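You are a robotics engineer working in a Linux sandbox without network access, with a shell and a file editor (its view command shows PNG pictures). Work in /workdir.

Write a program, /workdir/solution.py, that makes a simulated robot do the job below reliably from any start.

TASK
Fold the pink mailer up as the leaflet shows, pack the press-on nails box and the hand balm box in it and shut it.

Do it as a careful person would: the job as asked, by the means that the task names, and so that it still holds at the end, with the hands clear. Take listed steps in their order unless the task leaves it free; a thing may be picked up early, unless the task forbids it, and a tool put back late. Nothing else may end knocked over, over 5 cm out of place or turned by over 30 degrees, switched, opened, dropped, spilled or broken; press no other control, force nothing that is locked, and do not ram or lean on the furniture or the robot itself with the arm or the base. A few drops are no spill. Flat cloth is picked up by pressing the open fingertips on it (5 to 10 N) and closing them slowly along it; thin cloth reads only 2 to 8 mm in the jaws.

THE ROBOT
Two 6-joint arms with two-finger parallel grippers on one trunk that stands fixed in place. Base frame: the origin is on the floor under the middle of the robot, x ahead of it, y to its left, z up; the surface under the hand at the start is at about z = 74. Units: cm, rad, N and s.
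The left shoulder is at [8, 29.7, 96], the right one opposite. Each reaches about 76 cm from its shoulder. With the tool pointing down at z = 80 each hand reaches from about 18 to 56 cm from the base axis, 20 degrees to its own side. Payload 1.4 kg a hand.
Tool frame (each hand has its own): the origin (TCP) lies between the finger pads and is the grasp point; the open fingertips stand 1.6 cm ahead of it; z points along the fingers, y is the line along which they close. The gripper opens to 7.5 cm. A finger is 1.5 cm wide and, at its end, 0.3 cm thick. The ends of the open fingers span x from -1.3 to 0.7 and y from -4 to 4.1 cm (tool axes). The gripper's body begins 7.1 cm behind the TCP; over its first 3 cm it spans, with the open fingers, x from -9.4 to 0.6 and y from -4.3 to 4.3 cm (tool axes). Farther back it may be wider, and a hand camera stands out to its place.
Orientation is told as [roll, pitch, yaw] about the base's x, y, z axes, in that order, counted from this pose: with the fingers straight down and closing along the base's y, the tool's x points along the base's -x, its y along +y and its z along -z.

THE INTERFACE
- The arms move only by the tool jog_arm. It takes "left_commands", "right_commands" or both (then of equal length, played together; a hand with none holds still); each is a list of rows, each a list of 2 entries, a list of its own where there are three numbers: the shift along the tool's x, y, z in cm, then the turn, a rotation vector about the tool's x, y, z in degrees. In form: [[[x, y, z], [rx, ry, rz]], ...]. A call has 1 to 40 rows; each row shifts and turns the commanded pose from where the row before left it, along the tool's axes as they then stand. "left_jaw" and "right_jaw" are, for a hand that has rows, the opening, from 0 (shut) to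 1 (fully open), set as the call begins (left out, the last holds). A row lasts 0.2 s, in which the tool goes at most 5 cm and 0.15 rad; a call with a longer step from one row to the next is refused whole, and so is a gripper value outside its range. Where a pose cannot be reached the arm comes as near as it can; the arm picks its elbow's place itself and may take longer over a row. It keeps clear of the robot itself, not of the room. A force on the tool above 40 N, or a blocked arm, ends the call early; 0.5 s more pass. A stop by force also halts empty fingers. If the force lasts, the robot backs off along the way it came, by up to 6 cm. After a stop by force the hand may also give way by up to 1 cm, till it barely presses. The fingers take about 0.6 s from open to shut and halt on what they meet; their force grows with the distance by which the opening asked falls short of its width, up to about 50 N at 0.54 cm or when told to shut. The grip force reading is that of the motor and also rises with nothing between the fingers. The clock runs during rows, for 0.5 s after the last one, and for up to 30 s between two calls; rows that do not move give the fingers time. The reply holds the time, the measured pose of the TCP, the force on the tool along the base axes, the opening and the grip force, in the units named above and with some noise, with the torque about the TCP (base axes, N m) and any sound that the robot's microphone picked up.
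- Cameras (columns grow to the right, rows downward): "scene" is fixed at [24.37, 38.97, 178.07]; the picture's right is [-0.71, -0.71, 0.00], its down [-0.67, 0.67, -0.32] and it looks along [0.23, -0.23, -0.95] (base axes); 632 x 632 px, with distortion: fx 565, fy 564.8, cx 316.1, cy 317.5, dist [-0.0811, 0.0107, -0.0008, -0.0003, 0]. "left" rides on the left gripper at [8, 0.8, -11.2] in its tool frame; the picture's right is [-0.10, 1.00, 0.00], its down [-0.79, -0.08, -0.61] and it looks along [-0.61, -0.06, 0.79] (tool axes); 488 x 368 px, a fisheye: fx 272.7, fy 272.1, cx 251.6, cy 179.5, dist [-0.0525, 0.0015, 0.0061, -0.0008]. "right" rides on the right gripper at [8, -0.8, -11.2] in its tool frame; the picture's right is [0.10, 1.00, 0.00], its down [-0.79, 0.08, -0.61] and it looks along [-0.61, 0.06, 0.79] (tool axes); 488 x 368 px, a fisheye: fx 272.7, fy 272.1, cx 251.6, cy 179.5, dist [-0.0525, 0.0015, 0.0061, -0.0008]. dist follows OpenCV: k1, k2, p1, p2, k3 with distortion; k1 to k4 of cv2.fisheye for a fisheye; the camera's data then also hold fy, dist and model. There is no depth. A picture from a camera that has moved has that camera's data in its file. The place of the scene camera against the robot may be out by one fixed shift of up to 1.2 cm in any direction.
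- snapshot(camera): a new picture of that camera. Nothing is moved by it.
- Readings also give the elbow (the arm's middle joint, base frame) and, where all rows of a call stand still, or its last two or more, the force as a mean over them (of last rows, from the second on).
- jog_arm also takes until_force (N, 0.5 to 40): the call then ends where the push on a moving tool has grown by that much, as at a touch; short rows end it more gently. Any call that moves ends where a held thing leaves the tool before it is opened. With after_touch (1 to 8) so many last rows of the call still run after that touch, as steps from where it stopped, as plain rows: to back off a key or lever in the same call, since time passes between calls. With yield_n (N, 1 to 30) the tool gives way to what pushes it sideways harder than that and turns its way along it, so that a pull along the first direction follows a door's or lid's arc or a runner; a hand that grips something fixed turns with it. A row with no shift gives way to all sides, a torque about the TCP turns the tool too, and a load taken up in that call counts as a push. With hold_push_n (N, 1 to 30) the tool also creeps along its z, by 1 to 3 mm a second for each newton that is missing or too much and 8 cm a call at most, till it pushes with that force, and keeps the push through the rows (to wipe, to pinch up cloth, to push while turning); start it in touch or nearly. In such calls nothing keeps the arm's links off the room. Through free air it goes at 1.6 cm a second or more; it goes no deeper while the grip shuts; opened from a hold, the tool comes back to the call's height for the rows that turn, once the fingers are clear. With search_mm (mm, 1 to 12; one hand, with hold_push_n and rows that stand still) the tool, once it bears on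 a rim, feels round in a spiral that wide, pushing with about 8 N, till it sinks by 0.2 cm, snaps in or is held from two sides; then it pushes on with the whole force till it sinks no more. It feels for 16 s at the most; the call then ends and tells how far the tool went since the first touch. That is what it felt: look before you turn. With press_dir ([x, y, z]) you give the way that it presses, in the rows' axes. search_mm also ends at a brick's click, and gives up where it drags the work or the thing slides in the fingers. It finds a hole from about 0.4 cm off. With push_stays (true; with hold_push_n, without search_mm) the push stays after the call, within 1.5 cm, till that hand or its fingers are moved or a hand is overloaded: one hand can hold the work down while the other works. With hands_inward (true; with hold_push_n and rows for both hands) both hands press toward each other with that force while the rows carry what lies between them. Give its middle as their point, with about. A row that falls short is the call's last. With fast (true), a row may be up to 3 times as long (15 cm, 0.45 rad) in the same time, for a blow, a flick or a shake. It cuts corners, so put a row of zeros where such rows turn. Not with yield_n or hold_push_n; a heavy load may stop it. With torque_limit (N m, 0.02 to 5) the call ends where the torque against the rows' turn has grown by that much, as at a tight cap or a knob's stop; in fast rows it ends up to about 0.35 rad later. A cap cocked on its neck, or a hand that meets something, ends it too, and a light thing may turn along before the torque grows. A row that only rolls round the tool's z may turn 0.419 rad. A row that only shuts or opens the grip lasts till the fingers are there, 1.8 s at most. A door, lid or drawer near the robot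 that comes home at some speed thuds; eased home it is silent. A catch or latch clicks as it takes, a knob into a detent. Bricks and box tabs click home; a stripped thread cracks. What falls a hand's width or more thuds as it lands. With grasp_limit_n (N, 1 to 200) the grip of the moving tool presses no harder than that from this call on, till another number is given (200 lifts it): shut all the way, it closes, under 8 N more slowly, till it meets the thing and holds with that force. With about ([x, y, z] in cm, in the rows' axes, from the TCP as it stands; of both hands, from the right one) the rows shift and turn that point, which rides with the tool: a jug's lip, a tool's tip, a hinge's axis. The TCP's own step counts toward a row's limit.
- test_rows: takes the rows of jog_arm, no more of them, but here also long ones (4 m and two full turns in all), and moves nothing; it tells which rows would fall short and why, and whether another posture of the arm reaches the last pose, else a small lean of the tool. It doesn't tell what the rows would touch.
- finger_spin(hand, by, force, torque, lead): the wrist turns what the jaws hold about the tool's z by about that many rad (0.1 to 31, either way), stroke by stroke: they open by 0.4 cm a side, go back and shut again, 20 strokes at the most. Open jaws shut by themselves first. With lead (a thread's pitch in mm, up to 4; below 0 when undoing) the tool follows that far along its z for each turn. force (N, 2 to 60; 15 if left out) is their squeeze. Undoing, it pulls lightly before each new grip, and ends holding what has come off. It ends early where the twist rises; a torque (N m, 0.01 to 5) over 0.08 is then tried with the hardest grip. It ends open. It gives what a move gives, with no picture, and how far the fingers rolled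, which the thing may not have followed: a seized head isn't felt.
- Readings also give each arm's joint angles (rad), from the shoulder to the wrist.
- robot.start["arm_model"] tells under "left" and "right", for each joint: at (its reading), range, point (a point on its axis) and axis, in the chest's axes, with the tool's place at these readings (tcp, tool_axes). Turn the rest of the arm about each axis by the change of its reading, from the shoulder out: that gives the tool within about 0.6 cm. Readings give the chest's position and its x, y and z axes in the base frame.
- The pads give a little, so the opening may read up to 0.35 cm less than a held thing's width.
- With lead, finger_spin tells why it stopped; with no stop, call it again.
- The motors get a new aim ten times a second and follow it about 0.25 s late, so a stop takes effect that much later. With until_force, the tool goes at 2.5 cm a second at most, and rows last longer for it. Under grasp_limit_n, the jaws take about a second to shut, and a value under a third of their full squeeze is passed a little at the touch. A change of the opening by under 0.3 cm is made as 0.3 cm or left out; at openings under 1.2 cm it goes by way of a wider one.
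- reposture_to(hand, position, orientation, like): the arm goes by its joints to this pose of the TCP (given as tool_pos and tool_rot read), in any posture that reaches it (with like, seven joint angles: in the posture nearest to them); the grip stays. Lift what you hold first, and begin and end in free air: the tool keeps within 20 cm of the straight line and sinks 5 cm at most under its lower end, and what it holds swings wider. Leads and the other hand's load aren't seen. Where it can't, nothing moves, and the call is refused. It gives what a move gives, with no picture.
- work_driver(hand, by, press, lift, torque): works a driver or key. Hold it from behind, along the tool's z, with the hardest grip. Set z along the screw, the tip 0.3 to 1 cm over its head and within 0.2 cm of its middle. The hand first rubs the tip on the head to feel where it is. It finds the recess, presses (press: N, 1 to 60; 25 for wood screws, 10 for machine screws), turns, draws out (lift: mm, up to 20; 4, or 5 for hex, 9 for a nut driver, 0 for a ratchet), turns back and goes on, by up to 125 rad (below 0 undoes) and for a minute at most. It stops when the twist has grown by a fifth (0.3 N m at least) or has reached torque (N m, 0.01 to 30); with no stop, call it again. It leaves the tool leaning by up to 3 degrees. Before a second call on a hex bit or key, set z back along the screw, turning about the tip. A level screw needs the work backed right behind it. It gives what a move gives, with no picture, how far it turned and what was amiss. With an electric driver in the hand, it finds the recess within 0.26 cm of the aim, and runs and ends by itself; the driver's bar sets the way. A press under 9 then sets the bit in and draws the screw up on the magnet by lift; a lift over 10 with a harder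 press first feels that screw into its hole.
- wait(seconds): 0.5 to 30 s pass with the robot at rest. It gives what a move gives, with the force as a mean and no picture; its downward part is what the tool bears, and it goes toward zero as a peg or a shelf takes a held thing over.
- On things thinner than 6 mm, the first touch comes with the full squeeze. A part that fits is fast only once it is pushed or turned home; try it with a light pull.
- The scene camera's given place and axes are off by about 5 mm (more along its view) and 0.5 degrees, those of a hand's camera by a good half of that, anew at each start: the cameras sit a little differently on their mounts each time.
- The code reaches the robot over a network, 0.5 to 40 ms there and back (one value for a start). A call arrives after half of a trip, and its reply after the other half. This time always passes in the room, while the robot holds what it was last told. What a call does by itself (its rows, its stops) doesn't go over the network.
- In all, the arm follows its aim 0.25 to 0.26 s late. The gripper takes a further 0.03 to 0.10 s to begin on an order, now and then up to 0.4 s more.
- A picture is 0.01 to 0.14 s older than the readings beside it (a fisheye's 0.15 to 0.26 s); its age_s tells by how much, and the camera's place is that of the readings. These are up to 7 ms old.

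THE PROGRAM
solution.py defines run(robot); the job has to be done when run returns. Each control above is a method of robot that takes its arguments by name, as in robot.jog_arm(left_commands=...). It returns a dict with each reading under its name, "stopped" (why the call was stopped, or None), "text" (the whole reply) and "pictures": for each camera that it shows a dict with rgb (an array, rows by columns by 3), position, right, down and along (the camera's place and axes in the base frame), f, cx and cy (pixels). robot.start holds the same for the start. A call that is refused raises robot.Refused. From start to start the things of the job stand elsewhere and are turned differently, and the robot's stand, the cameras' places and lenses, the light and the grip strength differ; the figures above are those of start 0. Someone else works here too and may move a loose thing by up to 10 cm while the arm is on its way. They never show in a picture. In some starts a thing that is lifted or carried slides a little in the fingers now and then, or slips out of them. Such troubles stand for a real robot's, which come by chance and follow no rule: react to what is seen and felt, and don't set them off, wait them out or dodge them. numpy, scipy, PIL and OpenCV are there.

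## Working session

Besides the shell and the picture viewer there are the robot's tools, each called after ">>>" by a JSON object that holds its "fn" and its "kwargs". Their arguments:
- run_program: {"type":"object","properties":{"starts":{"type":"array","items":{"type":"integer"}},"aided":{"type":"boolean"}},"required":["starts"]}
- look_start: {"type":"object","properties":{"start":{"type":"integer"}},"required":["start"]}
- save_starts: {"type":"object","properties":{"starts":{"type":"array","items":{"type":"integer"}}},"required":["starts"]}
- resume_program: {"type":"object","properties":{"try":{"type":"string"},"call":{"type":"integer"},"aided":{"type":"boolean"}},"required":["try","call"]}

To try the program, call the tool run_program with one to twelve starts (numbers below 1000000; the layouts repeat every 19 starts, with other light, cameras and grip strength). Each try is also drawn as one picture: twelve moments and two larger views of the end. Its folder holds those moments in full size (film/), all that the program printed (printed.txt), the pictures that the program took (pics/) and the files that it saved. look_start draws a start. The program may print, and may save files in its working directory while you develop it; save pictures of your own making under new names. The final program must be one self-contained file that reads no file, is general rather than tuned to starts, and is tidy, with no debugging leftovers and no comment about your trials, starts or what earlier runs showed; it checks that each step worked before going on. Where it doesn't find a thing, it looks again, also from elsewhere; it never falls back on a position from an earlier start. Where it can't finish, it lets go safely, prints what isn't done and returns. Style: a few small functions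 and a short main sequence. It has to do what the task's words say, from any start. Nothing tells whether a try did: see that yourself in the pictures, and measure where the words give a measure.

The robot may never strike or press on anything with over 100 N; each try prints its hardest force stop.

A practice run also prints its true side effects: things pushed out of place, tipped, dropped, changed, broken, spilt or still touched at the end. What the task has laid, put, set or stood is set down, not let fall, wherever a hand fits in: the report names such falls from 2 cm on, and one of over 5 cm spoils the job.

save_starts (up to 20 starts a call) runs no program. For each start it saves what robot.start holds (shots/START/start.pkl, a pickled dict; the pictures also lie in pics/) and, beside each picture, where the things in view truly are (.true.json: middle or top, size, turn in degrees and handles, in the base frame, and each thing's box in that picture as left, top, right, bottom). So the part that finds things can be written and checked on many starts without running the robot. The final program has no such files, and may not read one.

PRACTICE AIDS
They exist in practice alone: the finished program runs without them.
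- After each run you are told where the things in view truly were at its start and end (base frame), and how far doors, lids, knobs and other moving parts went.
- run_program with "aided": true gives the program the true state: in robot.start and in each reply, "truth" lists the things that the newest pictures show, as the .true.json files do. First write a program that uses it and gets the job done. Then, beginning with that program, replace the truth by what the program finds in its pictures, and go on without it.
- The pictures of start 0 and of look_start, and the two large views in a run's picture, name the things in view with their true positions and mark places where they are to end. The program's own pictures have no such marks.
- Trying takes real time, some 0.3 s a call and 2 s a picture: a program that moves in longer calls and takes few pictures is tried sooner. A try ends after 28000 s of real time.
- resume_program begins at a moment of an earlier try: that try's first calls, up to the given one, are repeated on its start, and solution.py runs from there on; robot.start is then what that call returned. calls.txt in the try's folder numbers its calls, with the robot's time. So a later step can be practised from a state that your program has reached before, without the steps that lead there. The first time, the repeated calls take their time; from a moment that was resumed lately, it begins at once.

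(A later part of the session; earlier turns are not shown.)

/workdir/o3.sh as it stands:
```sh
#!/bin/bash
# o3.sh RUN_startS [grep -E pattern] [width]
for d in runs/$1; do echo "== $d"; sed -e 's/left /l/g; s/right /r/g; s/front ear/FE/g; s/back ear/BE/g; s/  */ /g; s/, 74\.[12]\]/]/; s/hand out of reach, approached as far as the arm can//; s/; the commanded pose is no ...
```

>>> {"fn": "run_program", "kwargs": {"starts": [0,1,4,6,7,9,21,36], "aided": true}}

```text
start 0: the program ran to its end; ended at 705 s after 560 calls; force stops 0; side effects: none; picture: runs/063_start0/film.png
truly, at the start (base frame, cm): pink mailer middle [34.7, 26.0, 74.1], turned -59.0 degrees; press-on nails box middle [57.0, -14.2, 75.6], turned 16.0 degrees; pink mailer inside top [35.0, 26.2, 74.3], turned -59.0 degrees; hand balm box middle [54.5, -5.2, 75.6], turned 16.0 degrees; guest towel middle [28.6, -39.0, 76.1], its own corners [[24.2, -34.2, 74.3], [30.2, -40.5, 74.6], [36.5, -49.0, 74.6], [33.8, -28.4, 74.5]], 35% lying open; pink mailer front wall middle [27.3, 21.7, 74.1], turned to 0.0 degrees (shut 90.0, open 0.0); pink mailer back wall middle [42.1, 30.4, 74.1], turned to -0.0 degrees (shut 90.0, open 0.0); pink mailer right outer wall middle [40.9, 15.5, 74.1], turned to -0.0 degrees (shut 90.0, open 0.0); pink mailer right front ear middle [33.3, 11.8, 74.1], turned to -0.0 degrees (shut 90.0, open 0.0); pink mailer right back ear middle [47.8, 20.4, 74.1], turned to 0.0 degrees (shut 90.0, open 0.0); pink mailer left outer wall middle [28.4, 36.6, 74.1], turned to -0.0 degrees (shut 90.0, open 0.0); pink mailer right wall top middle [42.6, 12.7, 74.1], turned to 0.0 degrees (shut 90.0, open 0.0); pink mailer left front ear middle [21.6, 31.6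, 74.1], turned to -0.0 degrees (shut 90.0, open 0.0); pink mailer left back ear middle [36.1, 40.2, 74.1], turned to 0.0 degrees (shut 90.0, open 0.0); pink mailer left wall top middle [26.8, 39.3, 74.1], turned to 0.0 degrees (shut 90.0, open 0.0); pink mailer right inner wall middle [44.2, 10.0, 74.1], turned to 0.0 degrees (shut 90.0, open 0.0)
truly, at the end (base frame, cm): pink mailer middle [35.8, 15.6, 74.1], turned -87.0 degrees; press-on nails box middle [35.9, 16.2, 75.1], turned 94.0 degrees; pink mailer inside top [36.2, 15.6, 74.3], turned -87.0 degrees; hand balm box middle [36.2, 16.5, 76.8], turned 93.0 degrees; pink mailer right lid wing middle [42.2, 5.6, 85.5], turned to 3.3 degrees (shut 90.0, open 0.0); pink mailer left lid wing middle [39.1, 23.7, 85.6], turned to 99.7 degrees (shut 90.0, open 0.0); pink mailer right wall top middle [36.3, 6.6, 80.0], turned to 80.8 degrees (shut 90.0, open 0.0); pink mailer left wall top middle [35.3, 24.6, 80.0], turned to 81.0 degrees (shut 90.0, open 0.0); pink mailer right outer wall middle [36.4, 6.3, 77.1], turned to 89.6 degrees (shut 90.0, open 0.0); pink mailer right inner wall middle [36.3, 7.0, 77.2], turned to 98.4 degrees (shut 90.0, open 0.0); pink mailer left outer wall middle [35.3, 25.0, 77.1], turned to 89.6 degrees (shut 90.0, open 0.0); pink mailer left inner wall middle [35.3, 24.2, 77.2], turned to 98.2 degrees (shut 90.0, open 0.0); pink mailer tuck flap middle [42.0, 16.0, 93.5], turned to -0.9 degrees (shut 90.0, open 0.0); pink mailer lid middle [41.7, 16.0, 85.4], turned to -1.0 degrees (shut 90.0, open 0.0); pink mailer front wall middle [30.2, 15.3, 77.0], turned to 89.8 degrees (shut 90.0, open 0.0); pink mailer back wall middle [41.5, 15.9, 77.1], turned to 89.3 degrees (shut 90.0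, open 0.0)
truly, parts that move: pink mailer front wall turns from 90 (shut) to 0 (open) degrees: 0 at the start, 0 to 150.5 on the way, 89.8 at the end; pink mailer back wall turns from 90 (shut) to 0 (open) degrees: -0 at the start, -0 to 91.3 on the way, 89.3 at the end; pink mailer right outer wall turns from 90 (shut) to 0 (open) degrees: -0 at the start, -0.2 to 90.6 on the way, 89.6 at the end; pink mailer right front ear turns from 90 (shut) to 0 (open) degrees: -0 at the start, -41.7 to 172 on the way, 89.5 at the end; pink mailer right back ear turns from 90 (shut) to 0 (open) degrees: 0 at the start, 0 to 172 on the way, 89.5 at the end; pink mailer left outer wall turns from 90 (shut) to 0 (open) degrees: -0 at the start, -0.1 to 90.8 on the way, 89.6 at the end; pink mailer right wall top turns from 90 (shut) to 0 (open) degrees: 0 at the start, -0.1 to 98.5 on the way, 80.8 at the end; pink mailer left front ear turns from 90 (shut) to 0 (open) degrees: -0 at the start, -41.7 to 172 on the way, 89.5 at the end

start 1: the program ran to its end; ended at 745 s after 608 calls; force stops 0; side effects: none; picture: runs/063_start1/film.png
truly, at the start (base frame, cm): pink mailer middle [31.6, 16.9, 74.1], turned -119.0 degrees; press-on nails box middle [58.2, -20.2, 75.6], turned -137.0 degrees; pink mailer inside top [31.9, 16.7, 74.3], turned -119.0 degrees; hand balm box middle [64.6, -27.0, 75.6], turned -137.0 degrees; guest towel middle [33.6, -44.0, 76.1], its own corners [[29.2, -39.2, 74.3], [35.2, -45.5, 74.6], [41.5, -54.0, 74.6], [38.8, -33.4, 74.5]], 35% lying open; pink mailer back wall middle [39.1, 12.7, 74.1], turned to -0.0 degrees (shut 90.0, open 0.0); pink mailer left outer wall middle [37.6, 27.5, 74.1], turned to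 -0.0 degrees (shut 90.0, open 0.0); pink mailer left back ear middle [44.6, 22.8, 74.1], turned to 0.0 degrees (shut 90.0, open 0.0); pink mailer front wall middle [24.2, 21.0, 74.1], turned to 0.0 degrees (shut 90.0, open 0.0); pink mailer left wall top middle [39.2, 30.4, 74.1], turned to 0.0 degrees (shut 90.0, open 0.0); pink mailer left front ear middle [29.9, 31.0, 74.1], turned to -0.0 degrees (shut 90.0, open 0.0); pink mailer lid middle [46.4, 8.6, 74.1], turned to -0.0 degrees (shut 90.0, open 0.0); pink mailer right outer wall middle [25.6, 6.2, 74.1], turned to -0.0 degrees (shut 90.0, open 0.0); pink mailer left inner wall middle [40.7, 33.1, 74.1], turned to 0.0 degrees (shut 90.0, open 0.0); pink mailer right back ear middle [33.3, 2.7, 74.1], turned to 0.0 degrees (shut 90.0, open 0.0); pink mailer left lid wing middle [51.5, 17.5, 74.1], turned to 0.0 degrees (shut 90.0, open 0.0)
truly, at the end (base frame, cm): pink mailer middle [37.9, 13.6, 74.1], turned -94.0 degrees; press-on nails box middle [37.7, 14.2, 75.1], turned -94.0 degrees; hand balm box middle [38.0, 14.5, 76.8], turned -94.0 degrees; pink mailer right lid wing middle [42.9, 2.9, 85.5], turned to 3.6 degrees (shut 90.0, open 0.0); pink mailer left lid wing middle [42.1, 21.2, 85.6], turned to 99.9 degrees (shut 90.0, open 0.0); pink mailer right wall top middle [37.3, 4.6, 80.0], turned to 82.5 degrees (shut 90.0, open 0.0); pink mailer left wall top middle [38.5, 22.6, 80.0], turned to 81.2 degrees (shut 90.0, open 0.0); pink mailer right outer wall middle [37.3, 4.3, 77.1], turned to 89.6 degrees (shut 90.0, open 0.0); pink mailer right inner wall middle [37.4, 5.0, 77.2], turned to 96.7 degrees (shut 90.0, open 0.0); pink mailer left outer wall middle [38.5, 22.9, 77.1], turned to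 89.6 degrees (shut 90.0, open 0.0); pink mailer left inner wall middle [38.5, 22.2, 77.2], turned to 98.0 degrees (shut 90.0, open 0.0); pink mailer tuck flap middle [43.9, 13.2, 93.5], turned to -0.8 degrees (shut 90.0, open 0.0); pink mailer lid middle [43.7, 13.2, 85.4], turned to -0.2 degrees (shut 90.0, open 0.0); pink mailer front wall middle [32.3, 13.9, 77.0], turned to 89.7 degrees (shut 90.0, open 0.0); pink mailer back wall middle [43.6, 13.2, 77.1], turned to 89.3 degrees (shut 90.0, open 0.0); staff t-shirt middle [40.6, 68.8, 79.0], its own corners (two of the hem, then the upper outer ends) [[44.9, 78.8, 74.6], [43.1, 75.5, 74.5], [36.6, 78.5, 77.5], [38.1, 78.5, 74.8]], the middle of its top edge [38.4, 63.0, 82.2], 12% lying open
truly, parts that move: pink mailer back wall turns from 90 (shut) to 0 (open) degrees: -0 at the start, -0.8 to 91.3 on the way, 89.3 at the end; pink mailer left outer wall turns from 90 (shut) to 0 (open) degrees: -0 at the start, -0.1 to 90.8 on the way, 89.6 at the end; pink mailer left back ear turns from 90 (shut) to 0 (open) degrees: 0 at the start, 0 to 172 on the way, 89.5 at the end; pink mailer front wall turns from 90 (shut) to 0 (open) degrees: 0 at the start, 0 to 159.1 on the way, 89.7 at the end; pink mailer left wall top turns from 90 (shut) to 0 (open) degrees: 0 at the start, -0.1 to 98.6 on the way, 81.2 at the end; pink mailer left front ear turns from 90 (shut) to 0 (open) degrees: -0 at the start, -72.2 to 172 on the way, 89.5 at the end; pink mailer lid turns from 90 (shut) to 0 (open) degrees: -0 at the start, -13.3 to 6.7 on the way, -0.2 at the end; pink mailer right outer wall turns from 90 (shut) to 0 (open) degrees: -0 at the start, -0.1 to 90.8 on the way, 89.6 at the end

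start 4: the program ran to its end; ended at 687 s after 567 calls; force stops 0; side effects: none; picture: runs/063_start4/film.png
truly, at the start (base frame, cm): pink mailer middle [41.3, 6.8, 74.1], turned -120.0 degrees; press-on nails box middle [57.3, -21.1, 75.6], turned -113.0 degrees; pink mailer inside top [41.7, 6.6, 74.3], turned -120.0 degrees; hand balm box middle [65.9, -24.7, 75.6], turned -113.0 degrees; pink mailer front wall middle [33.9, 11.1, 74.1], turned to 0.0 degrees (shut 90.0, open 0.0); pink mailer right front ear middle [28.3, 1.1, 74.1], turned to -0.0 degrees (shut 90.0, open 0.0); pink mailer right inner wall middle [31.9, -9.3, 74.1], turned to 0.0 degrees (shut 90.0, open 0.0); pink mailer left front ear middle [39.8, 21.0, 74.1], turned to -0.0 degrees (shut 90.0, open 0.0); pink mailer right outer wall middle [35.2, -3.8, 74.1], turned to -0.0 degrees (shut 90.0, open 0.0); pink mailer right wall top middle [33.5, -6.6, 74.1], turned to 0.0 degrees (shut 90.0, open 0.0); pink mailer left outer wall middle [47.5, 17.4, 74.1], turned to -0.0 degrees (shut 90.0, open 0.0); pink mailer back wall middle [48.7, 2.5, 74.1], turned to -0.0 degrees (shut 90.0, open 0.0); pink mailer right back ear middle [42.8, -7.3, 74.1], turned to 0.0 degrees (shut 90.0, open 0.0); pink mailer left wall top middle [49.1, 20.2, 74.1], turned to 0.0 degrees (shut 90.0, open 0.0); pink mailer right lid wing middle [50.9, -10.7, 74.1], turned to 0.0 degrees (shut 90.0, open 0.0); pink mailer left back ear middle [54.4, 12.5, 74.1], turned to 0.0 degrees (shut 90.0, open 0.0)
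truly, at the end (base frame, cm): pink mailer middle [36.5, 14.4, 74.1], turned -88.0 degrees; press-on nails box middle [36.7, 15.3, 75.1], turned -88.0 degrees; pink mailer inside top [36.9, 14.4, 74.3], turned -88.0 degrees; hand balm box middle [36.9, 14.9, 76.8], turned -88.0 degrees; pink mailer right lid wing middle [42.6, 4.3, 85.5], turned to 1.7 degrees (shut 90.0, open 0.0); pink mailer left lid wing middle [39.8, 22.4, 85.5], turned to 99.9 degrees (shut 90.0, open 0.0); pink mailer right wall top middle [36.9, 5.4, 80.0], turned to 80.6 degrees (shut 90.0, open 0.0); pink mailer left wall top middle [36.1, 23.4, 80.0], turned to 80.8 degrees (shut 90.0, open 0.0); pink mailer right outer wall middle [36.9, 5.0, 77.1], turned to 89.6 degrees (shut 90.0, open 0.0); pink mailer right inner wall middle [36.9, 5.8, 77.2], turned to 98.6 degrees (shut 90.0, open 0.0); pink mailer left outer wall middle [36.1, 23.7, 77.1], turned to 89.6 degrees (shut 90.0, open 0.0); pink mailer left inner wall middle [36.1, 23.0, 77.2], turned to 98.4 degrees (shut 90.0, open 0.0); pink mailer tuck flap middle [42.3, 14.6, 93.5], turned to -1.0 degrees (shut 90.0, open 0.0); pink mailer lid middle [42.2, 14.6, 85.4], turned to 0.5 degrees (shut 90.0, open 0.0); pink mailer front wall middle [30.8, 14.2, 77.0], turned to 89.7 degrees (shut 90.0, open 0.0); pink mailer back wall middle [42.2, 14.6, 77.1], turned to 89.4 degrees (shut 90.0, open 0.0)
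truly, parts that move: pink mailer front wall turns from 90 (shut) to 0 (open) degrees: 0 at the start, 0 to 159.3 on the way, 89.7 at the end; pink mailer right front ear turns from 90 (shut) to 0 (open) degrees: -0 at the start, -72.6 to 172 on the way, 89.5 at the end; pink mailer right inner wall turns from 90 (shut) to 0 (open) degrees: 0 at the start, 0 to 111.6 on the way, 98.6 at the end; pink mailer left front ear turns from 90 (shut) to 0 (open) degrees: -0 at the start, -72.6 to 172 on the way, 89.8 at the end; pink mailer right outer wall turns from 90 (shut) to 0 (open) degrees: -0 at the start, -0.1 to 90.6 on the way, 89.6 at the end; pink mailer right wall top turns from 90 (shut) to 0 (open) degrees: 0 at the start, 0 to 98.8 on the way, 80.6 at the end; pink mailer left outer wall turns from 90 (shut) to 0 (open) degrees: -0 at the start, -0.1 to 90.7 on the way, 89.6 at the end; pink mailer back wall turns from 90 (shut) to 0 (open) degrees: -0 at the start, -0 to 91.3 on the way, 89.4 at the end

start 6: the program ran to its end; ended at 501 s after 395 calls; force stops 0; side effects: none; picture: runs/063_start6/film.png
truly, at the start (base frame, cm): pink mailer middle [26.3, 16.2, 74.1], turned -90.0 degrees; press-on nails box middle [53.8, -13.5, 75.6], turned 135.0 degrees; pink mailer inside top [26.7, 16.2, 74.3], turned -90.0 degrees; hand balm box middle [47.2, -20.0, 75.6], turned 135.0 degrees; guest towel middle [23.6, -39.0, 76.1], its own corners [[19.2, -34.2, 74.3], [25.2, -40.5, 74.6], [31.5, -49.0, 74.6], [28.8, -28.4, 74.5]], 35% lying open; pink mailer back wall middle [34.9, 16.2, 74.1], turned to -0.0 degrees (shut 90.0, open 0.0); pink mailer right back ear middle [34.7, 4.7, 74.1], turned to 0.0 degrees (shut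 90.0, open 0.0); pink mailer right outer wall middle [26.3, 4.0, 74.1], turned to -0.0 degrees (shut 90.0, open 0.0); pink mailer front wall middle [17.8, 16.2, 74.1], turned to 0.0 degrees (shut 90.0, open 0.0); pink mailer lid middle [43.2, 16.2, 74.1], turned to -0.0 degrees (shut 90.0, open 0.0); pink mailer right wall top middle [26.3, 0.7, 74.1], turned to 0.0 degrees (shut 90.0, open 0.0); pink mailer left back ear middle [34.7, 27.7, 74.1], turned to 0.0 degrees (shut 90.0, open 0.0); pink mailer left outer wall middle [26.3, 28.5, 74.1], turned to -0.0 degrees (shut 90.0, open 0.0); pink mailer right front ear middle [17.9, 4.7, 74.1], turned to -0.0 degrees (shut 90.0, open 0.0); pink mailer right lid wing middle [43.4, 5.9, 74.1], turned to 0.0 degrees (shut 90.0, open 0.0); pink mailer right inner wall middle [26.3, -2.5, 74.1], turned to 0.0 degrees (shut 90.0, open 0.0)
truly, at the end (base frame, cm): pink mailer middle [38.6, 10.1, 74.1], turned -85.0 degrees; press-on nails box middle [53.8, -13.5, 75.6], turned 135.0 degrees; pink mailer inside top [39.0, 10.1, 74.3], turned -85.0 degrees; hand balm box middle [47.2, -20.0, 75.6], turned 135.0 degrees; pink mailer right front ear middle [35.6, 0.8, 77.4], turned to 91.0 degrees (shut 90.0, open 0.0); pink mailer left inner wall middle [37.7, 20.4, 80.5], turned to 72.7 degrees (shut 90.0, open 0.0); pink mailer left front ear middle [34.0, 18.8, 77.4], turned to 88.1 degrees (shut 90.0, open 0.0); pink mailer left wall top middle [37.5, 23.0, 79.1], turned to 31.9 degrees (shut 90.0, open 0.0); pink mailer left outer wall middle [37.7, 21.2, 76.4], turned to 51.7 degrees (shut 90.0, open 0.0); pink mailer right outer wall middle [39.7, -2.1, 74.2], turned to 0.6 degrees (shut 90.0, open 0.0); pink mailer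 front wall middle [32.4, 9.5, 77.0], turned to 77.5 degrees (shut 90.0, open 0.0); pink mailer right back ear middle [45.3, 1.7, 77.9], turned to 90.6 degrees (shut 90.0, open 0.0); pink mailer right wall top middle [40.0, -5.4, 74.2], turned to 0.6 degrees (shut 90.0, open 0.0); pink mailer left back ear middle [43.7, 19.5, 77.9], turned to 90.0 degrees (shut 90.0, open 0.0); pink mailer right inner wall middle [40.3, -8.4, 74.9], turned to 12.7 degrees (shut 90.0, open 0.0); pink mailer back wall middle [46.3, 10.8, 76.2], turned to 44.4 degrees (shut 90.0, open 0.0)
truly, parts that move: pink mailer back wall turns from 90 (shut) to 0 (open) degrees: -0 at the start, -0 to 89.8 on the way, 44.4 at the end; pink mailer right back ear turns from 90 (shut) to 0 (open) degrees: 0 at the start, 0 to 172 on the way, 90.6 at the end; pink mailer right outer wall turns from 90 (shut) to 0 (open) degrees: -0 at the start, -0.1 to 0.9 on the way, 0.6 at the end; pink mailer front wall turns from 90 (shut) to 0 (open) degrees: 0 at the start, 0 to 134.3 on the way, 77.5 at the end; pink mailer lid turns from 90 (shut) to 0 (open) degrees: -0 at the start, -0.8 to 0.1 on the way, -0.8 at the end; pink mailer right wall top turns from 90 (shut) to 0 (open) degrees: 0 at the start, -0.1 to 6.3 on the way, 0.6 at the end; pink mailer left back ear turns from 90 (shut) to 0 (open) degrees: 0 at the start, 0 to 172 on the way, 90 at the end; pink mailer left outer wall turns from 90 (shut) to 0 (open) degrees: -0 at the start, -0.1 to 91.1 on the way, 51.7 at the end

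start 7: the program ran to its end; ended at 677 s after 551 calls; force stops 0; side effects: none; picture: runs/063_start7/film.png
truly, at the start (base frame, cm): pink mailer middle [37.1, 5.5, 74.1], turned -66.0 degrees; press-on nails box middle [49.1, -24.0, 75.6], turned 175.0 degrees; pink mailer inside top [37.5, 5.7, 74.3], turned -66.0 degrees; hand balm box middle [48.3, -33.3, 75.6], turned 175.0 degrees; pink mailer left outer wall middle [32.1, 16.7, 74.1], turned to -0.0 degrees (shut 90.0, open 0.0); pink mailer front wall middle [29.3, 2.0, 74.1], turned to 0.0 degrees (shut 90.0, open 0.0); pink mailer left front ear middle [24.7, 12.6, 74.1], turned to -0.0 degrees (shut 90.0, open 0.0); pink mailer left wall top middle [30.8, 19.7, 74.1], turned to 0.0 degrees (shut 90.0, open 0.0); pink mailer back wall middle [44.9, 9.0, 74.1], turned to -0.0 degrees (shut 90.0, open 0.0); pink mailer left back ear middle [40.1, 19.4, 74.1], turned to 0.0 degrees (shut 90.0, open 0.0); pink mailer left inner wall middle [29.5, 22.6, 74.1], turned to 0.0 degrees (shut 90.0, open 0.0); pink mailer right front ear middle [34.1, -8.4, 74.1], turned to -0.0 degrees (shut 90.0, open 0.0); pink mailer right outer wall middle [42.1, -5.7, 74.1], turned to -0.0 degrees (shut 90.0, open 0.0); pink mailer right back ear middle [49.5, -1.5, 74.1], turned to 0.0 degrees (shut 90.0, open 0.0); pink mailer lid middle [52.6, 12.4, 74.1], turned to -0.0 degrees (shut 90.0, open 0.0); pink mailer left lid wing middle [48.5, 21.9, 74.1], turned to 0.0 degrees (shut 90.0, open 0.0)
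truly, at the end (base frame, cm): pink mailer middle [35.6, 14.1, 74.1], turned -88.0 degrees; press-on nails box middle [35.6, 14.9, 75.1], turned -88.0 degrees; pink mailer inside top [36.0, 14.2, 74.3], turned -88.0 degrees; hand balm box middle [35.6, 15.0, 76.8], turned -88.0 degrees; pink mailer left lid wing middle [39.0, 22.1, 85.6], turned to 99.6 degrees (shut 90.0, open 0.0); pink mailer right lid wing middle [41.6, 4.0, 85.5], turned to 5.1 degrees (shut 90.0, open 0.0); pink mailer left wall top middle [35.3, 23.2, 80.0], turned to 81.4 degrees (shut 90.0, open 0.0); pink mailer right wall top middle [35.9, 5.1, 80.0], turned to 81.1 degrees (shut 90.0, open 0.0); pink mailer left outer wall middle [35.3, 23.5, 77.1], turned to 89.6 degrees (shut 90.0, open 0.0); pink mailer right outer wall middle [35.9, 4.8, 77.1], turned to 89.6 degrees (shut 90.0, open 0.0); pink mailer left inner wall middle [35.3, 22.8, 77.2], turned to 97.8 degrees (shut 90.0, open 0.0); pink mailer right inner wall middle [35.9, 5.5, 77.2], turned to 98.1 degrees (shut 90.0, open 0.0); pink mailer tuck flap middle [41.5, 14.3, 93.5], turned to -1.1 degrees (shut 90.0, open 0.0); pink mailer lid middle [41.4, 14.3, 85.4], turned to 0.3 degrees (shut 90.0, open 0.0); pink mailer front wall middle [30.0, 14.0, 77.0], turned to 89.9 degrees (shut 90.0, open 0.0); staff t-shirt middle [35.6, 58.8, 79.0], its own corners (two of the hem, then the upper outer ends) [[39.9, 68.8, 74.6], [38.1, 65.5, 74.5], [31.6, 68.5, 77.5], [33.1, 68.5, 74.8]], the middle of its top edge [33.4, 53.0, 82.2], 12% lying open
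truly, parts that move: pink mailer left outer wall turns from 90 (shut) to 0 (open) degrees: -0 at the start, -0.2 to 90.7 on the way, 89.6 at the end; pink mailer front wall turns from 90 (shut) to 0 (open) degrees: 0 at the start, 0 to 160 on the way, 89.9 at the end; pink mailer left front ear turns from 90 (shut) to 0 (open) degrees: -0 at the start, -75 to 172 on the way, 89.6 at the end; pink mailer left wall top turns from 90 (shut) to 0 (open) degrees: 0 at the start, 0 to 98.5 on the way, 81.4 at the end; pink mailer back wall turns from 90 (shut) to 0 (open) degrees: -0 at the start, -0 to 91.3 on the way, 89.2 at the end; pink mailer left back ear turns from 90 (shut) to 0 (open) degrees: 0 at the start, 0 to 172 on the way, 89.5 at the end; pink mailer left inner wall turns from 90 (shut) to 0 (open) degrees: 0 at the start, 0 to 107.6 on the way, 97.8 at the end; pink mailer right front ear turns from 90 (shut) to 0 (open) degrees: -0 at the start, -75 to 172 on the way, 89.5 at the end

start 9: the program ran to its end; ended at 711 s after 574 calls; force stops 0; side effects: none; picture: runs/063_start9/film.png
truly, at the start (base frame, cm): pink mailer middle [29.8, 18.8, 74.1], turned -108.0 degrees; press-on nails box middle [41.9, -17.1, 75.6], turned -66.0 degrees; pink mailer inside top [30.2, 18.6, 74.3], turned -108.0 degrees; hand balm box middle [50.5, -13.4, 75.6], turned -66.0 degrees; pink mailer left back ear middle [41.4, 27.0, 74.1], turned to 0.0 degrees (shut 90.0, open 0.0); pink mailer left outer wall middle [33.7, 30.4, 74.1], turned to -0.0 degrees (shut 90.0, open 0.0); pink mailer back wall middle [37.9, 16.1, 74.1], turned to -0.0 degrees (shut 90.0, open 0.0); guest towel middle [28.6, -39.0, 76.1], its own corners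 [[24.2, -34.2, 74.3], [30.2, -40.5, 74.6], [36.5, -49.0, 74.6], [33.8, -28.4, 74.5]], 35% lying open; pink mailer left wall top middle [34.7, 33.5, 74.1], turned to 0.0 degrees (shut 90.0, open 0.0); pink mailer left inner wall middle [35.7, 36.5, 74.1], turned to 0.0 degrees (shut 90.0, open 0.0); pink mailer left lid wing middle [49.2, 23.2, 74.1], turned to 0.0 degrees (shut 90.0, open 0.0); pink mailer left front ear middle [25.4, 32.3, 74.1], turned to -0.0 degrees (shut 90.0, open 0.0); pink mailer front wall middle [21.7, 21.5, 74.1], turned to 0.0 degrees (shut 90.0, open 0.0); pink mailer lid middle [45.9, 13.4, 74.1], turned to -0.0 degrees (shut 90.0, open 0.0); pink mailer right back ear middle [34.2, 5.2, 74.1], turned to 0.0 degrees (shut 90.0, open 0.0); pink mailer right outer wall middle [26.0, 7.1, 74.1], turned to -0.0 degrees (shut 90.0, open 0.0)
truly, at the end (base frame, cm): pink mailer middle [34.4, 14.8, 74.1], turned -88.0 degrees; press-on nails box middle [33.8, 14.3, 75.1], turned 92.0 degrees; pink mailer inside top [34.8, 14.8, 74.3], turned -88.0 degrees; hand balm box middle [33.4, 14.4, 76.8], turned 92.0 degrees; pink mailer left lid wing middle [37.7, 22.7, 85.6], turned to 100.0 degrees (shut 90.0, open 0.0); pink mailer right lid wing middle [40.2, 4.7, 85.5], turned to 7.5 degrees (shut 90.0, open 0.0); pink mailer left wall top middle [34.1, 23.8, 80.0], turned to 80.8 degrees (shut 90.0, open 0.0); pink mailer right wall top middle [34.7, 5.7, 80.0], turned to 80.5 degrees (shut 90.0, open 0.0); pink mailer left outer wall middle [34.0, 24.1, 77.1], turned to 89.6 degrees (shut 90.0, open 0.0); pink mailer left inner wall middle [34.1, 23.4, 77.2], turned to 98.4 degrees (shut 90.0, open 0.0); pink mailer right outer wall middle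 [34.7, 5.4, 77.1], turned to 89.6 degrees (shut 90.0, open 0.0); pink mailer right inner wall middle [34.7, 6.1, 77.2], turned to 98.7 degrees (shut 90.0, open 0.0); pink mailer tuck flap middle [40.3, 15.0, 93.5], turned to -0.9 degrees (shut 90.0, open 0.0); pink mailer lid middle [40.1, 15.0, 85.4], turned to -0.3 degrees (shut 90.0, open 0.0); pink mailer front wall middle [28.8, 14.5, 77.0], turned to 90.3 degrees (shut 90.0, open 0.0); order board middle [46.1, -15.3, 74.4], turned -66.0 degrees
truly, parts that move: pink mailer left back ear turns from 90 (shut) to 0 (open) degrees: 0 at the start, 0 to 172 on the way, 89.6 at the end; pink mailer left outer wall turns from 90 (shut) to 0 (open) degrees: -0 at the start, -0.5 to 90.7 on the way, 89.6 at the end; pink mailer back wall turns from 90 (shut) to 0 (open) degrees: -0 at the start, -0 to 91.3 on the way, 89.7 at the end; pink mailer left wall top turns from 90 (shut) to 0 (open) degrees: 0 at the start, 0 to 98.2 on the way, 80.8 at the end; pink mailer left inner wall turns from 90 (shut) to 0 (open) degrees: 0 at the start, 0 to 111.5 on the way, 98.4 at the end; pink mailer left lid wing turns from 90 (shut) to 0 (open) degrees: 0 at the start, 0 to 172 on the way, 100 at the end; pink mailer left front ear turns from 90 (shut) to 0 (open) degrees: -0 at the start, -74 to 172 on the way, 89.6 at the end; pink mailer front wall turns from 90 (shut) to 0 (open) degrees: 0 at the start, 0 to 159.7 on the way, 90.3 at the end

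start 21: the program ran to its end; ended at 750 s after 613 calls; force stops 0; side effects: none; picture: runs/063_start21/film.png
truly, at the start (base frame, cm): pink mailer middle [41.9, 27.5, 74.1], turned -104.0 degrees; press-on nails box middle [47.8, -6.7, 75.6], turned 169.0 degrees; pink mailer inside top [42.2, 27.4, 74.3], turned -104.0 degrees; hand balm box middle [46.1, -15.8, 75.6], turned 169.0 degrees; guest towel middle [33.6, -34.0, 76.1], its own corners [[29.2, -29.2, 74.3], [35.2, -35.5, 74.6], [41.5, -44.0, 74.6], [38.8, -23.4, 74.5]], 35% lying open; pink mailer right front ear middle [31.0, 18.3, 74.1], turned to -0.0 degrees (shut 90.0, open 0.0); pink mailer front wall middle [33.6, 29.5, 74.1], turned to 0.0 degrees (shut 90.0, open 0.0); pink mailer right outer wall middle [39.0, 15.6, 74.1], turned to -0.0 degrees (shut 90.0, open 0.0); pink mailer right wall top middle [38.2, 12.4, 74.1], turned to 0.0 degrees (shut 90.0, open 0.0); pink mailer right inner wall middle [37.5, 9.3, 74.1], turned to 0.0 degrees (shut 90.0, open 0.0); pink mailer right back ear middle [47.4, 14.3, 74.1], turned to 0.0 degrees (shut 90.0, open 0.0); pink mailer back wall middle [50.2, 25.5, 74.1], turned to -0.0 degrees (shut 90.0, open 0.0); pink mailer left front ear middle [36.4, 40.6, 74.1], turned to -0.0 degrees (shut 90.0, open 0.0); pink mailer left outer wall middle [44.7, 39.4, 74.1], turned to -0.0 degrees (shut 90.0, open 0.0); pink mailer left wall top middle [45.5, 42.5, 74.1], turned to 0.0 degrees (shut 90.0, open 0.0); pink mailer left back ear middle [52.7, 36.7, 74.1], turned to 0.0 degrees (shut 90.0, open 0.0)
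truly, at the end (base frame, cm): pink mailer middle [36.0, 15.4, 74.1], turned -89.0 degrees; press-on nails box middle [35.6, 15.4, 75.1], turned -89.0 degrees; pink mailer inside top [36.4, 15.4, 74.3], turned -89.0 degrees; hand balm box middle [35.9, 15.9, 76.8], turned -90.0 degrees; pink mailer right lid wing middle [41.8, 5.1, 85.5], turned to 3.5 degrees (shut 90.0, open 0.0); pink mailer left lid wing middle [39.6, 23.3, 85.6], turned to 99.8 degrees (shut 90.0, open 0.0); pink mailer right wall top middle [36.1, 6.3, 80.0], turned to 80.7 degrees (shut 90.0, open 0.0); pink mailer left wall top middle [35.9, 24.4, 80.0], turned to 81.1 degrees (shut 90.0, open 0.0); pink mailer right outer wall middle [36.1, 6.0, 77.1], turned to 89.6 degrees (shut 90.0, open 0.0); pink mailer left outer wall middle [35.9, 24.7, 77.1], turned to 89.6 degrees (shut 90.0, open 0.0); pink mailer right inner wall middle [36.1, 6.7, 77.2], turned to 98.5 degrees (shut 90.0, open 0.0); pink mailer left inner wall middle [35.9, 24.0, 77.2], turned to 98.1 degrees (shut 90.0, open 0.0); pink mailer tuck flap middle [41.9, 15.4, 93.5], turned to -0.3 degrees (shut 90.0, open 0.0); pink mailer lid middle [41.8, 15.4, 85.4], turned to -0.2 degrees (shut 90.0, open 0.0); pink mailer front wall middle [30.4, 15.3, 77.0], turned to 89.9 degrees (shut 90.0, open 0.0); order board middle [47.1, -11.1, 74.4], turned 168.0 degrees
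truly, parts that move: pink mailer right front ear turns from 90 (shut) to 0 (open) degrees: -0 at the start, -73.9 to 172 on the way, 89.5 at the end; pink mailer front wall turns from 90 (shut) to 0 (open) degrees: 0 at the start, 0 to 159.7 on the way, 89.9 at the end; pink mailer right outer wall turns from 90 (shut) to 0 (open) degrees: -0 at the start, -0.1 to 90.5 on the way, 89.6 at the end; pink mailer right wall top turns from 90 (shut) to 0 (open) degrees: 0 at the start, -0.2 to 98.6 on the way, 80.7 at the end; pink mailer right inner wall turns from 90 (shut) to 0 (open) degrees: 0 at the start, 0 to 106.7 on the way, 98.5 at the end; pink mailer right back ear turns from 90 (shut) to 0 (open) degrees: 0 at the start, 0 to 172 on the way, 89.5 at the end; pink mailer back wall turns from 90 (shut) to 0 (open) degrees: -0 at the start, -0 to 91.3 on the way, 89.4 at the end; pink mailer left front ear turns from 90 (shut) to 0 (open) degrees: -0 at the start, -73.9 to 172 on the way, 89.5 at the end

start 36: the program ran to its end; ended at 789 s after 624 calls; force stops 0; side effects: none; picture: runs/063_start36/film.png
truly, at the start (base frame, cm): pink mailer middle [38.6, 9.8, 74.1], turned -62.0 degrees; press-on nails box middle [60.5, -25.1, 75.6], turned -84.0 degrees; pink mailer inside top [39.0, 10.0, 74.3], turned -62.0 degrees; hand balm box middle [69.8, -24.2, 75.6], turned -84.0 degrees; guest towel middle [33.6, -49.0, 76.1], its own corners [[29.2, -44.2, 74.3], [35.2, -50.5, 74.6], [41.5, -59.0, 74.6], [38.8, -38.4, 74.5]], 35% lying open; pink mailer front wall middle [31.1, 5.7, 74.1], turned to 0.0 degrees (shut 90.0, open 0.0); pink mailer left front ear middle [25.8, 15.9, 74.1], turned to -0.0 degrees (shut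 90.0, open 0.0); pink mailer left outer wall middle [32.8, 20.6, 74.1], turned to -0.0 degrees (shut 90.0, open 0.0); pink mailer left wall top middle [31.3, 23.4, 74.1], turned to 0.0 degrees (shut 90.0, open 0.0); pink mailer back wall middle [46.2, 13.8, 74.1], turned to -0.0 degrees (shut 90.0, open 0.0); pink mailer left inner wall middle [29.8, 26.2, 74.1], turned to 0.0 degrees (shut 90.0, open 0.0); pink mailer left back ear middle [40.6, 23.9, 74.1], turned to 0.0 degrees (shut 90.0, open 0.0); pink mailer right front ear middle [36.7, -4.3, 74.1], turned to -0.0 degrees (shut 90.0, open 0.0); pink mailer right outer wall middle [44.4, -1.0, 74.1], turned to -0.0 degrees (shut 90.0, open 0.0); pink mailer right wall top middle [46.0, -3.9, 74.1], turned to 0.0 degrees (shut 90.0, open 0.0); pink mailer right back ear middle [51.5, 3.7, 74.1], turned to 0.0 degrees (shut 90.0, open 0.0)
truly, at the end (base frame, cm): pink mailer middle [33.4, 13.3, 74.1], turned -91.0 degrees; hand balm box middle [32.3, 13.2, 76.8], turned 89.0 degrees; pink mailer left lid wing middle [37.3, 21.0, 85.6], turned to 102.6 degrees (shut 90.0, open 0.0); pink mailer left wall top middle [33.5, 22.4, 80.0], turned to 81.3 degrees (shut 90.0, open 0.0); pink mailer right lid wing middle [38.9, 2.9, 85.5], turned to 5.2 degrees (shut 90.0, open 0.0); pink mailer right wall top middle [33.3, 4.3, 80.0], turned to 81.7 degrees (shut 90.0, open 0.0); pink mailer left outer wall middle [33.6, 22.7, 77.1], turned to 89.6 degrees (shut 90.0, open 0.0); pink mailer left inner wall middle [33.5, 22.0, 77.2], turned to 97.9 degrees (shut 90.0, open 0.0); pink mailer right outer wall middle [33.3, 4.0, 77.1], turned to 89.6 degrees (shut 90.0, open 0.0); pink mailer right inner wall middle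 [33.3, 4.7, 77.2], turned to 97.5 degrees (shut 90.0, open 0.0); pink mailer tuck flap middle [39.5, 13.3, 93.5], turned to -1.2 degrees (shut 90.0, open 0.0); pink mailer lid middle [39.3, 13.3, 85.4], turned to -0.8 degrees (shut 90.0, open 0.0); pink mailer front wall middle [27.8, 13.4, 77.0], turned to 90.1 degrees (shut 90.0, open 0.0); pink mailer back wall middle [39.1, 13.3, 77.1], turned to 89.4 degrees (shut 90.0, open 0.0); staff t-shirt middle [40.6, 63.8, 79.0], its own corners (two of the hem, then the upper outer ends) [[44.9, 73.8, 74.6], [43.1, 70.5, 74.5], [36.6, 73.5, 77.5], [38.1, 73.5, 74.8]], the middle of its top edge [38.4, 58.0, 82.2], 12% lying open; wash tub middle [40.0, 63.5, 78.0], turned 0.0 degrees
truly, parts that move: pink mailer front wall turns from 90 (shut) to 0 (open) degrees: 0 at the start, 0 to 158.5 on the way, 90.1 at the end; pink mailer left front ear turns from 90 (shut) to 0 (open) degrees: -0 at the start, -70 to 172 on the way, 89.5 at the end; pink mailer left outer wall turns from 90 (shut) to 0 (open) degrees: -0 at the start, -0.1 to 90.7 on the way, 89.6 at the end; pink mailer left wall top turns from 90 (shut) to 0 (open) degrees: 0 at the start, 0 to 98.3 on the way, 81.3 at the end; pink mailer back wall turns from 90 (shut) to 0 (open) degrees: -0 at the start, -0.1 to 91.3 on the way, 89.4 at the end; pink mailer left inner wall turns from 90 (shut) to 0 (open) degrees: 0 at the start, 0 to 110 on the way, 97.9 at the end; pink mailer left back ear turns from 90 (shut) to 0 (open) degrees: 0 at the start, 0 to 172 on the way, 89.5 at the end; pink mailer right front ear turns from 90 (shut) to 0 (open) degrees: -0 at the start, -70 to 172 on the way, 89.5 at the end
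```

```bash
cd /workdir; ./o3.sh '063_start*' 'FAIL|TROUBLE|!!|box|Error' 90 | sed 's/| est.*//' | awk '/^==/{printf "\n%s ",$2; next}{printf "%s; ",$0}' | sed 's/@@ //g; s/FAIL //g; s/t=[0-9.]* //g' | cut -c1-700; ./o3.sh '063_start6' '' 230 | tail -22
```

```text
runs/063_start0 65 nip_edge front ; 214 raise_back ; 237 raise_back ; 470 fold_wing r; 498 fold_wing r; 526 fold_wing r; 554 fold_wing r; TROUBLE the rwing would not fold in; 
runs/063_start1 71 nip_edge front ; !! call 77 stopped in row 12 (lhand): the held thing lthe tool []; !! call 78 stopped in row 1 (lhand): the held thing lthe tool []; 86 nip_edge front ; 235 raise_back ; !! call 338 None [('r', "row 1 (row 1: the arm can't take that pose from this posture; sho;  box 372 scene purple True (array([ 56.5, -20.5, 74.8]), 42) | true ([58.2, -20.2, 75.6], ;  box 376 rpurple True (array([ 56.4, -20.8, 74.8]), 42) | true ([58.2, -20.2, 75.6], 43.0,;  box 391 rpurple True (array([34.4, 15.4, 74.3]), 95) | true ([36.3, 15.2, 75.1], 93.0, 0);  box 394 scene green True (array([ 62.7, -27.3, 74.8]), 43) | true ([64.6, -27.0, 75.6], 4;  box 413 rgreen True (array([34.7,
runs/063_start21 33 nip_edge rinner ; 54 nip_edge rBE ; 75 nip_edge linner ; 104 nip_edge front ; 117 nip_edge front ; 264 raise_back ; 287 raise_back ;  box 464 rgreen True (array([34.3, 16.3, 76. ]), 93) | true ([35.4, 15.5, 76.8], 92.0, 0); 522 fold_wing r; 550 fold_wing r; 579 fold_wing r; 607 fold_wing r; TROUBLE the rwing would not fold in; 
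runs/063_start36 61 nip_edge lBE ; 82 nip_edge front ; 231 raise_back ;  box 367 scene purple True (array([ 61.5, -24.2, 74.8]), 96) | true ([60.5, -25.1, 75.6], ; 374 pack purple ;  box 404 rgreen True (array([ 71.3, -23.8, 74.8]), 96) | true ([69.9, -24.1, 75.6], 96.0, ; 407 pack green ;  box 415 rgreen True (array([ 68.9, -24.3, 74.8]), 112) | true ([67.6, -24.8, 75.6], 112.0; 418 pack green ;  box 422 scene green True (array([ 67. , -24.8, 74.8]), 123) | true ([66.1, -25.8, 75.6], ;  box 426 rgreen True (array([ 67.4, -25.3, 74.8]), 122) | true ([66.1, -25.8, 75.6], 121.0; 429 pack green ; 482 fold_wing l; 535 fold_wing r; 563 fold_wing r; 590 fold_wing r; 618 fold_wing r; TROUBLE the rw
runs/063_start4 41 nip_edge rBE ; 78 nip_edge front ; 91 nip_edge front ; 238 raise_back ;  box 372 scene purple True (array([ 55.7, -20.9, 74.8]), 67) | true ([57.3, -21.1, 75.6], ;  box 376 rpurple True (array([ 55.8, -21.2, 74.8]), 67) | true ([57.3, -21.1, 75.6], 67.0,;  box 391 rpurple True (array([34.9, 17.3, 74.3]), 91) | true ([36.8, 15.9, 75.1], 91.0, 0);  box 394 scene green True (array([ 64.2, -24.4, 74.8]), 67) | true ([65.9, -24.7, 75.6], 6;  box 398 rgreen True (array([ 64.3, -24.6, 74.8]), 67) | true ([65.9, -24.7, 75.6], 67.0, ; 401 pack green ;  box 405 scene green True (array([ 62.5, -23.2, 74.8]), 49) | true ([64.2, -23.5, 75.6], 5;  box 409 rgreen True (array([ 62.6, -23.
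runs/063_start6 49 nip_edge linner ; 70 nip_edge lBE ; 91 nip_edge front ; 104 nip_edge front ; 261 raise_back ; 284 raise_back ; TROUBLE the lwall's tabs would not click home; 
runs/063_start7 !! call 34 stopped in row 12 (lhand): the held thing lthe tool []; !! call 35 stopped in row 1 (lhand): the held thing lthe tool []; 43 nip_edge rBE ; 80 nip_edge front ; 227 raise_back ; 459 fold_wing r; 488 fold_wing r; 517 fold_wing r; 545 fold_wing r; TROUBLE the rwing would not fold in; 
runs/063_start9 58 nip_edge linner ; 87 nip_edge front ; 234 raise_back ;  box 368 scene purple False False | true ([41.9, -17.1, 75.6], 114.0, 0); !! call 398 stopped in row 8 (rhand): the held thing lthe tool []; 406 pack green ; 484 fold_wing r; 512 fold_wing r; 540 fold_wing r; 568 fold_wing r; TROUBLE the rwing would not fold in; 
== runs/063_start6
@@ 20 t=25.4 ok calibrate | est 35.9 9.9 -90.5 | true ([36.4, 10.3], -89.0, 0) 
@@ 27 t=37.5 ok nip_edge rinner | est 36.0 9.8 -90.7 Ri=14 | true ([36.4, 10.3], -89.0, 0) 
@@ 35 t=50.4 ok nip_edge rBE | est 36.7 8.8 -89.8 RB=14 | true ([36.4, 10.2], -89.0, 0) Rt=1 Ri=13
@@ 49 t=67.6 FAIL nip_edge linner | est 36.0 10.2 -89.3 | true ([36.5, 10.6], -88.0, 0) Rt=1 Ri=13 Li=7 RB=14
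@@ 56 t=79.7 ok nip_edge linner | est 35.6 10.3 -90.3 | true ([36.5, 10.6], -88.0, 0) Rt=1 Ri=13 Li=7 RB=14
@@ 70 t=95.6 FAIL nip_edge lBE | est 36.1 10.5 -89.0 | true ([36.6, 11.0], -88.0, 0) Rt=1 Ri=13 Li=19 RB=14
@@ 77 t=108.2 ok nip_edge lBE | est 36.2 10.5 -89.9 LB=14 | true ([36.6, 11.0], -88.0, 0) Rt=1 Ri=13 Li=19
@@ 91 t=125.9 FAIL nip_edge front | est 35.9 10.1 -89.7 | true ([36.3, 10.6], -89.0, 0) Rt=1 Ri=13 Li=19 RB=14 LB=16
@@ 104 t=141.7 FAIL nip_edge front | est 35.6 10.1 -89.6 | true ([36.1, 10.6], -89.0, 0) F=4 Rt=1 Ri=13 Li=19 RB=14 LB=16
@@ 111 t=153.2 ok nip_edge front | est 35.5 9.8 -90.1 F=14 | true ([36.1, 10.6], -89.0, 0) F=4 Rt=1 Ri=13 Li=19 RB=14 LB=16
@@ 147 t=189.9 ok fold_front | est 36.7 10.5 -94.3 LF=-35 RF=-35 F=111 | true ([37.2, 11.0], -93.0, 0) F=77 Rt=1 Ri=13 Li=19 RB=14 LB=16
@@ 173 t=217.9 ok fold_front_ear l| est 37.5 10.4 -94.0 RF=-35 F=111 | true ([37.9, 11.0], -93.0, 0) F=77 Ri=13 Li=19 LF=100 RB=14 LB=16
@@ 198 t=245.4 ok fold_front_ear r| est 38.3 10.4 -92.4 F=111 | true ([38.7, 10.9], -91.0, 0) F=78 Ri=13 Li=19 RF=100 LF=99 RB=14 LB=16
@@ 220 t=272.7 ok fold_back_ear l| est 38.3 10.4 -92.2 F=111 | true ([38.7, 10.9], -91.0, 0) F=77 Ri=13 Li=19 RF=100 LF=99 RB=14 LB=101
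@@ 242 t=301.4 ok fold_back_ear r| est 38.2 10.4 -92.5 F=111 | true ([38.7, 10.9], -91.0, 0) F=77 Ri=13 Li=19 RF=100 LF=99 RB=100 LB=101
@@ 261 t=329.5 FAIL raise_back | est 38.0 10.5 -90.1 LB=102 F=111 | true ([38.4, 11.1], -89.0, 0) F=77 Ri=13 Li=19 RF=100 LF=99 RB=100 LB=91
@@ 284 t=361.8 FAIL raise_back | est 37.2 10.2 -87.3 LB=102 F=111 | true ([37.6, 10.7], -86.0, 0) F=77 Ri=13 Li=19 RF=100 LF=99 RB=100 LB=88
@@ 298 t=384.6 ok raise_back | est 37.2 9.9 -85.9 LB=102 B=88 F=111 | true ([37.3, 10.6], -84.0, 0) F=77 B=86 Ri=13 Li=19 RF=100 LF=99 LB=88 lid=-1
@@ 308 t=395.5 ok hold_side r| est 37.0 9.8 -85.6 LB=102 B=87 F=111 | true ([37.2, 10.6], -84.0, 0) F=77 B=88 Ri=13 Li=19 RF=100 LF=99 LB=88 lid=-1
@@ 319 t=404.4 ok carry r | est 37.8 10.1 -88.4 RF=99 RB=102 F=111 B=87 | true ([38.9, 10.6], -87.0, 0) F=77 B=88 Ri=13 Li=19 RF=89 LF=99 RB=89 lid=-1
TROUBLE the lwall's tabs would not click home
```

```bash
cd /workdir && ./o3.sh '063_start7' 'wing|pack' 250; cat dev/calls.py; grep -n -A26 "^def swing_flap" dev/old/v60/p7_fold.py
```

```text
== runs/063_start7
@@ 379 t=476.9 ok pack purple | est 34.6 14.7 -88.0 Rt=90 Lt=90 B=89 Ri=90 | true ([34.7, 14.5], -89.0, 0) F=90 B=89 Ro=90 Lo=90 Rt=81 Lt=81 Ri=98 Li=98 LF=90 lid=-1 T=-1
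@@ 401 t=504.1 ok pack green | est 34.6 14.7 -88.0 Rt=90 Lt=90 B=89 Ri=90 | true ([34.7, 14.5], -89.0, 0) F=90 B=89 Ro=90 Lo=90 Rt=81 Lt=81 Ri=98 Li=98 LF=90 lid=-1 T=-1
@@ 431 t=536.2 ok fold_wing l| est 36.1 14.2 -90.3 Rt=90 Lt=90 Ri=90 B=89 | true ([35.6, 14.2], -90.0, 0) F=90 B=90 Ro=90 Lo=90 Rt=81 Lt=81 Ri=98 Li=98 lid=1 Lw=100 T=-1
@@ 459 t=566.8 FAIL fold_wing r| est 36.2 14.3 -89.7 Lt=90 Rt=90 Ri=90 B=89 | true ([35.8, 14.2], -90.0, 0) F=90 B=89 Ro=90 Lo=90 Rt=81 Lt=81 Ri=98 Li=98 Lw=100 Rw=4 T=-1
@@ 488 t=600.3 FAIL fold_wing r| est 36.1 14.3 -89.5 Lt=90 Rt=90 Ri=90 B=89 | true ([35.8, 14.2], -90.0, 0) F=90 B=90 Ro=90 Lo=90 Rt=81 Lt=81 Ri=98 Li=98 lid=1 Lw=100 Rw=9 T=-1
@@ 517 t=633.8 FAIL fold_wing r| est 36.1 14.4 -88.4 Lt=90 Rt=90 Ri=90 B=89 | true ([35.8, 14.3], -89.0, 0) F=90 B=89 Ro=90 Lo=90 Rt=81 Lt=81 Ri=98 Li=98 Lw=100 Rw=8 T=-1
@@ 545 t=667.2 FAIL fold_wing r| est 35.9 14.3 -88.0 Lt=90 Rt=90 Ri=90 B=89 | true ([35.6, 14.1], -88.0, 0) F=90 B=89 Ro=90 Lo=90 Rt=81 Lt=81 Ri=98 Li=98 Lw=100 Rw=5 T=-1
TROUBLE the rwing would not fold in
"""calls.py RUN a b hand : tip place in mailer axes per call"""
from dv import *
L=load(sys.argv[1]); h=sys.argv[4]
for i in range(int(sys.argv[2])-1,min(len(L),int(sys.argv[3]))):
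    e=L[i]; r=e['r']
    if h+'_tool_pos' not in r:
        _,A,I=truth(r); print(i+1,'snap',list(r.get('pictures',[''])) [0],I,{k:round(v) for k,v in A.items() if k in sys.argv[5:]}); continue
    T=pose(Rotation.from_euler("xyz",r[h+"_tool_rot"]).as_matrix()@DOWN,r[h+"_tool_pos"]); T=forward(h,inverse(h,T)+e['arms']['offset'][h]); M=inv(mailer_frame(e['extra'][0]['shape']))
    print(i+1,e['tag'].split('>')[-1],'tip',apply(M@T,TIP).round(1),'goal',apply(M@e['arms']['goal'][h],TIP).round(1),'w',r[h+'_gripper_width'],'F',r[h+'_ft_force'])
88:def swing_flap(job, hand, panel, heights, lean, first, force):
89-    """Turn an upright flap right round with one finger and pinch it to its wall, so that it springs back to square."""
90-    def at(angle, gap=4.5):
91-        radius, height = np.interp(abs(angle), (20, 90, 120, 177), (3.85, 3.15, 2.5, 1.8)), np.interp(angle, (50, 120), heights)
92-        axes = turn(Z, job.shape["yaw"]) @ leaning(lean, 90 - 90 * SIDE[hand] + np.interp(angle, (70, 130), (twist, 3)))
93-        return pose(axes, apply(frame, (height * np.sign(frame[2, 0]), radius * cos(angle), radius * sin(angle) - gap / 2)) - axes @ TIP)
94-
95-    frame, twist, away = panel_frames({**job.shape, panel: 0})[panel], 6, pose(p=-(3 + 3.5 * cos(lean)) * Z)
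96-    while twist < 24 and job.arms.room(hand, at(first) @ away, at(20), at(70) @ away) < 8:
97-        twist += 2
98-    job.travel({hand: at(first) @ away}, {hand: 4.5})
99-    job.go(hand, [at(first)])
100-    stations = [(pose(p=0.35 * force * cos(a - 10) * frame[:3, 2]) @ at(a), force * frame[:3, :3] @ turn(X, a - 20) @ Z)
101-                for a in range(120, first + 70, -24)[::-1]]
102-    job.sweep(hand, stations, tolerance=0.8)
103-    state(job.arms, "round", (hand,))
104-    job.go(hand, [at(177, 0)], 0, hold=2)
105-    job.arms.wait(3.5)
106-    state(job.arms, f"in {job.arms.opening(hand)}", (hand,))
107-    job.shape[panel] = 98
108-    job.go(hand, [at(a) for a in (120, 105, 90, 70)] + [at(70) @ away], 4.5)
109-
110-
111-def swing_held(job, hand, panel, angle, push=0, press=0):
112-    """Turn a panel that a hand holds to an angle, pushing along the way and pressing down (N)."""
113-    hinge, start = panel_frames(job.shape)[panel], job.arms.where(hand)
114-    path = [hinge @ pose(turn(X, a)) @ inv(hinge) @ start for a in np.linspace(0, angle - job.shape[panel], 12)]
```

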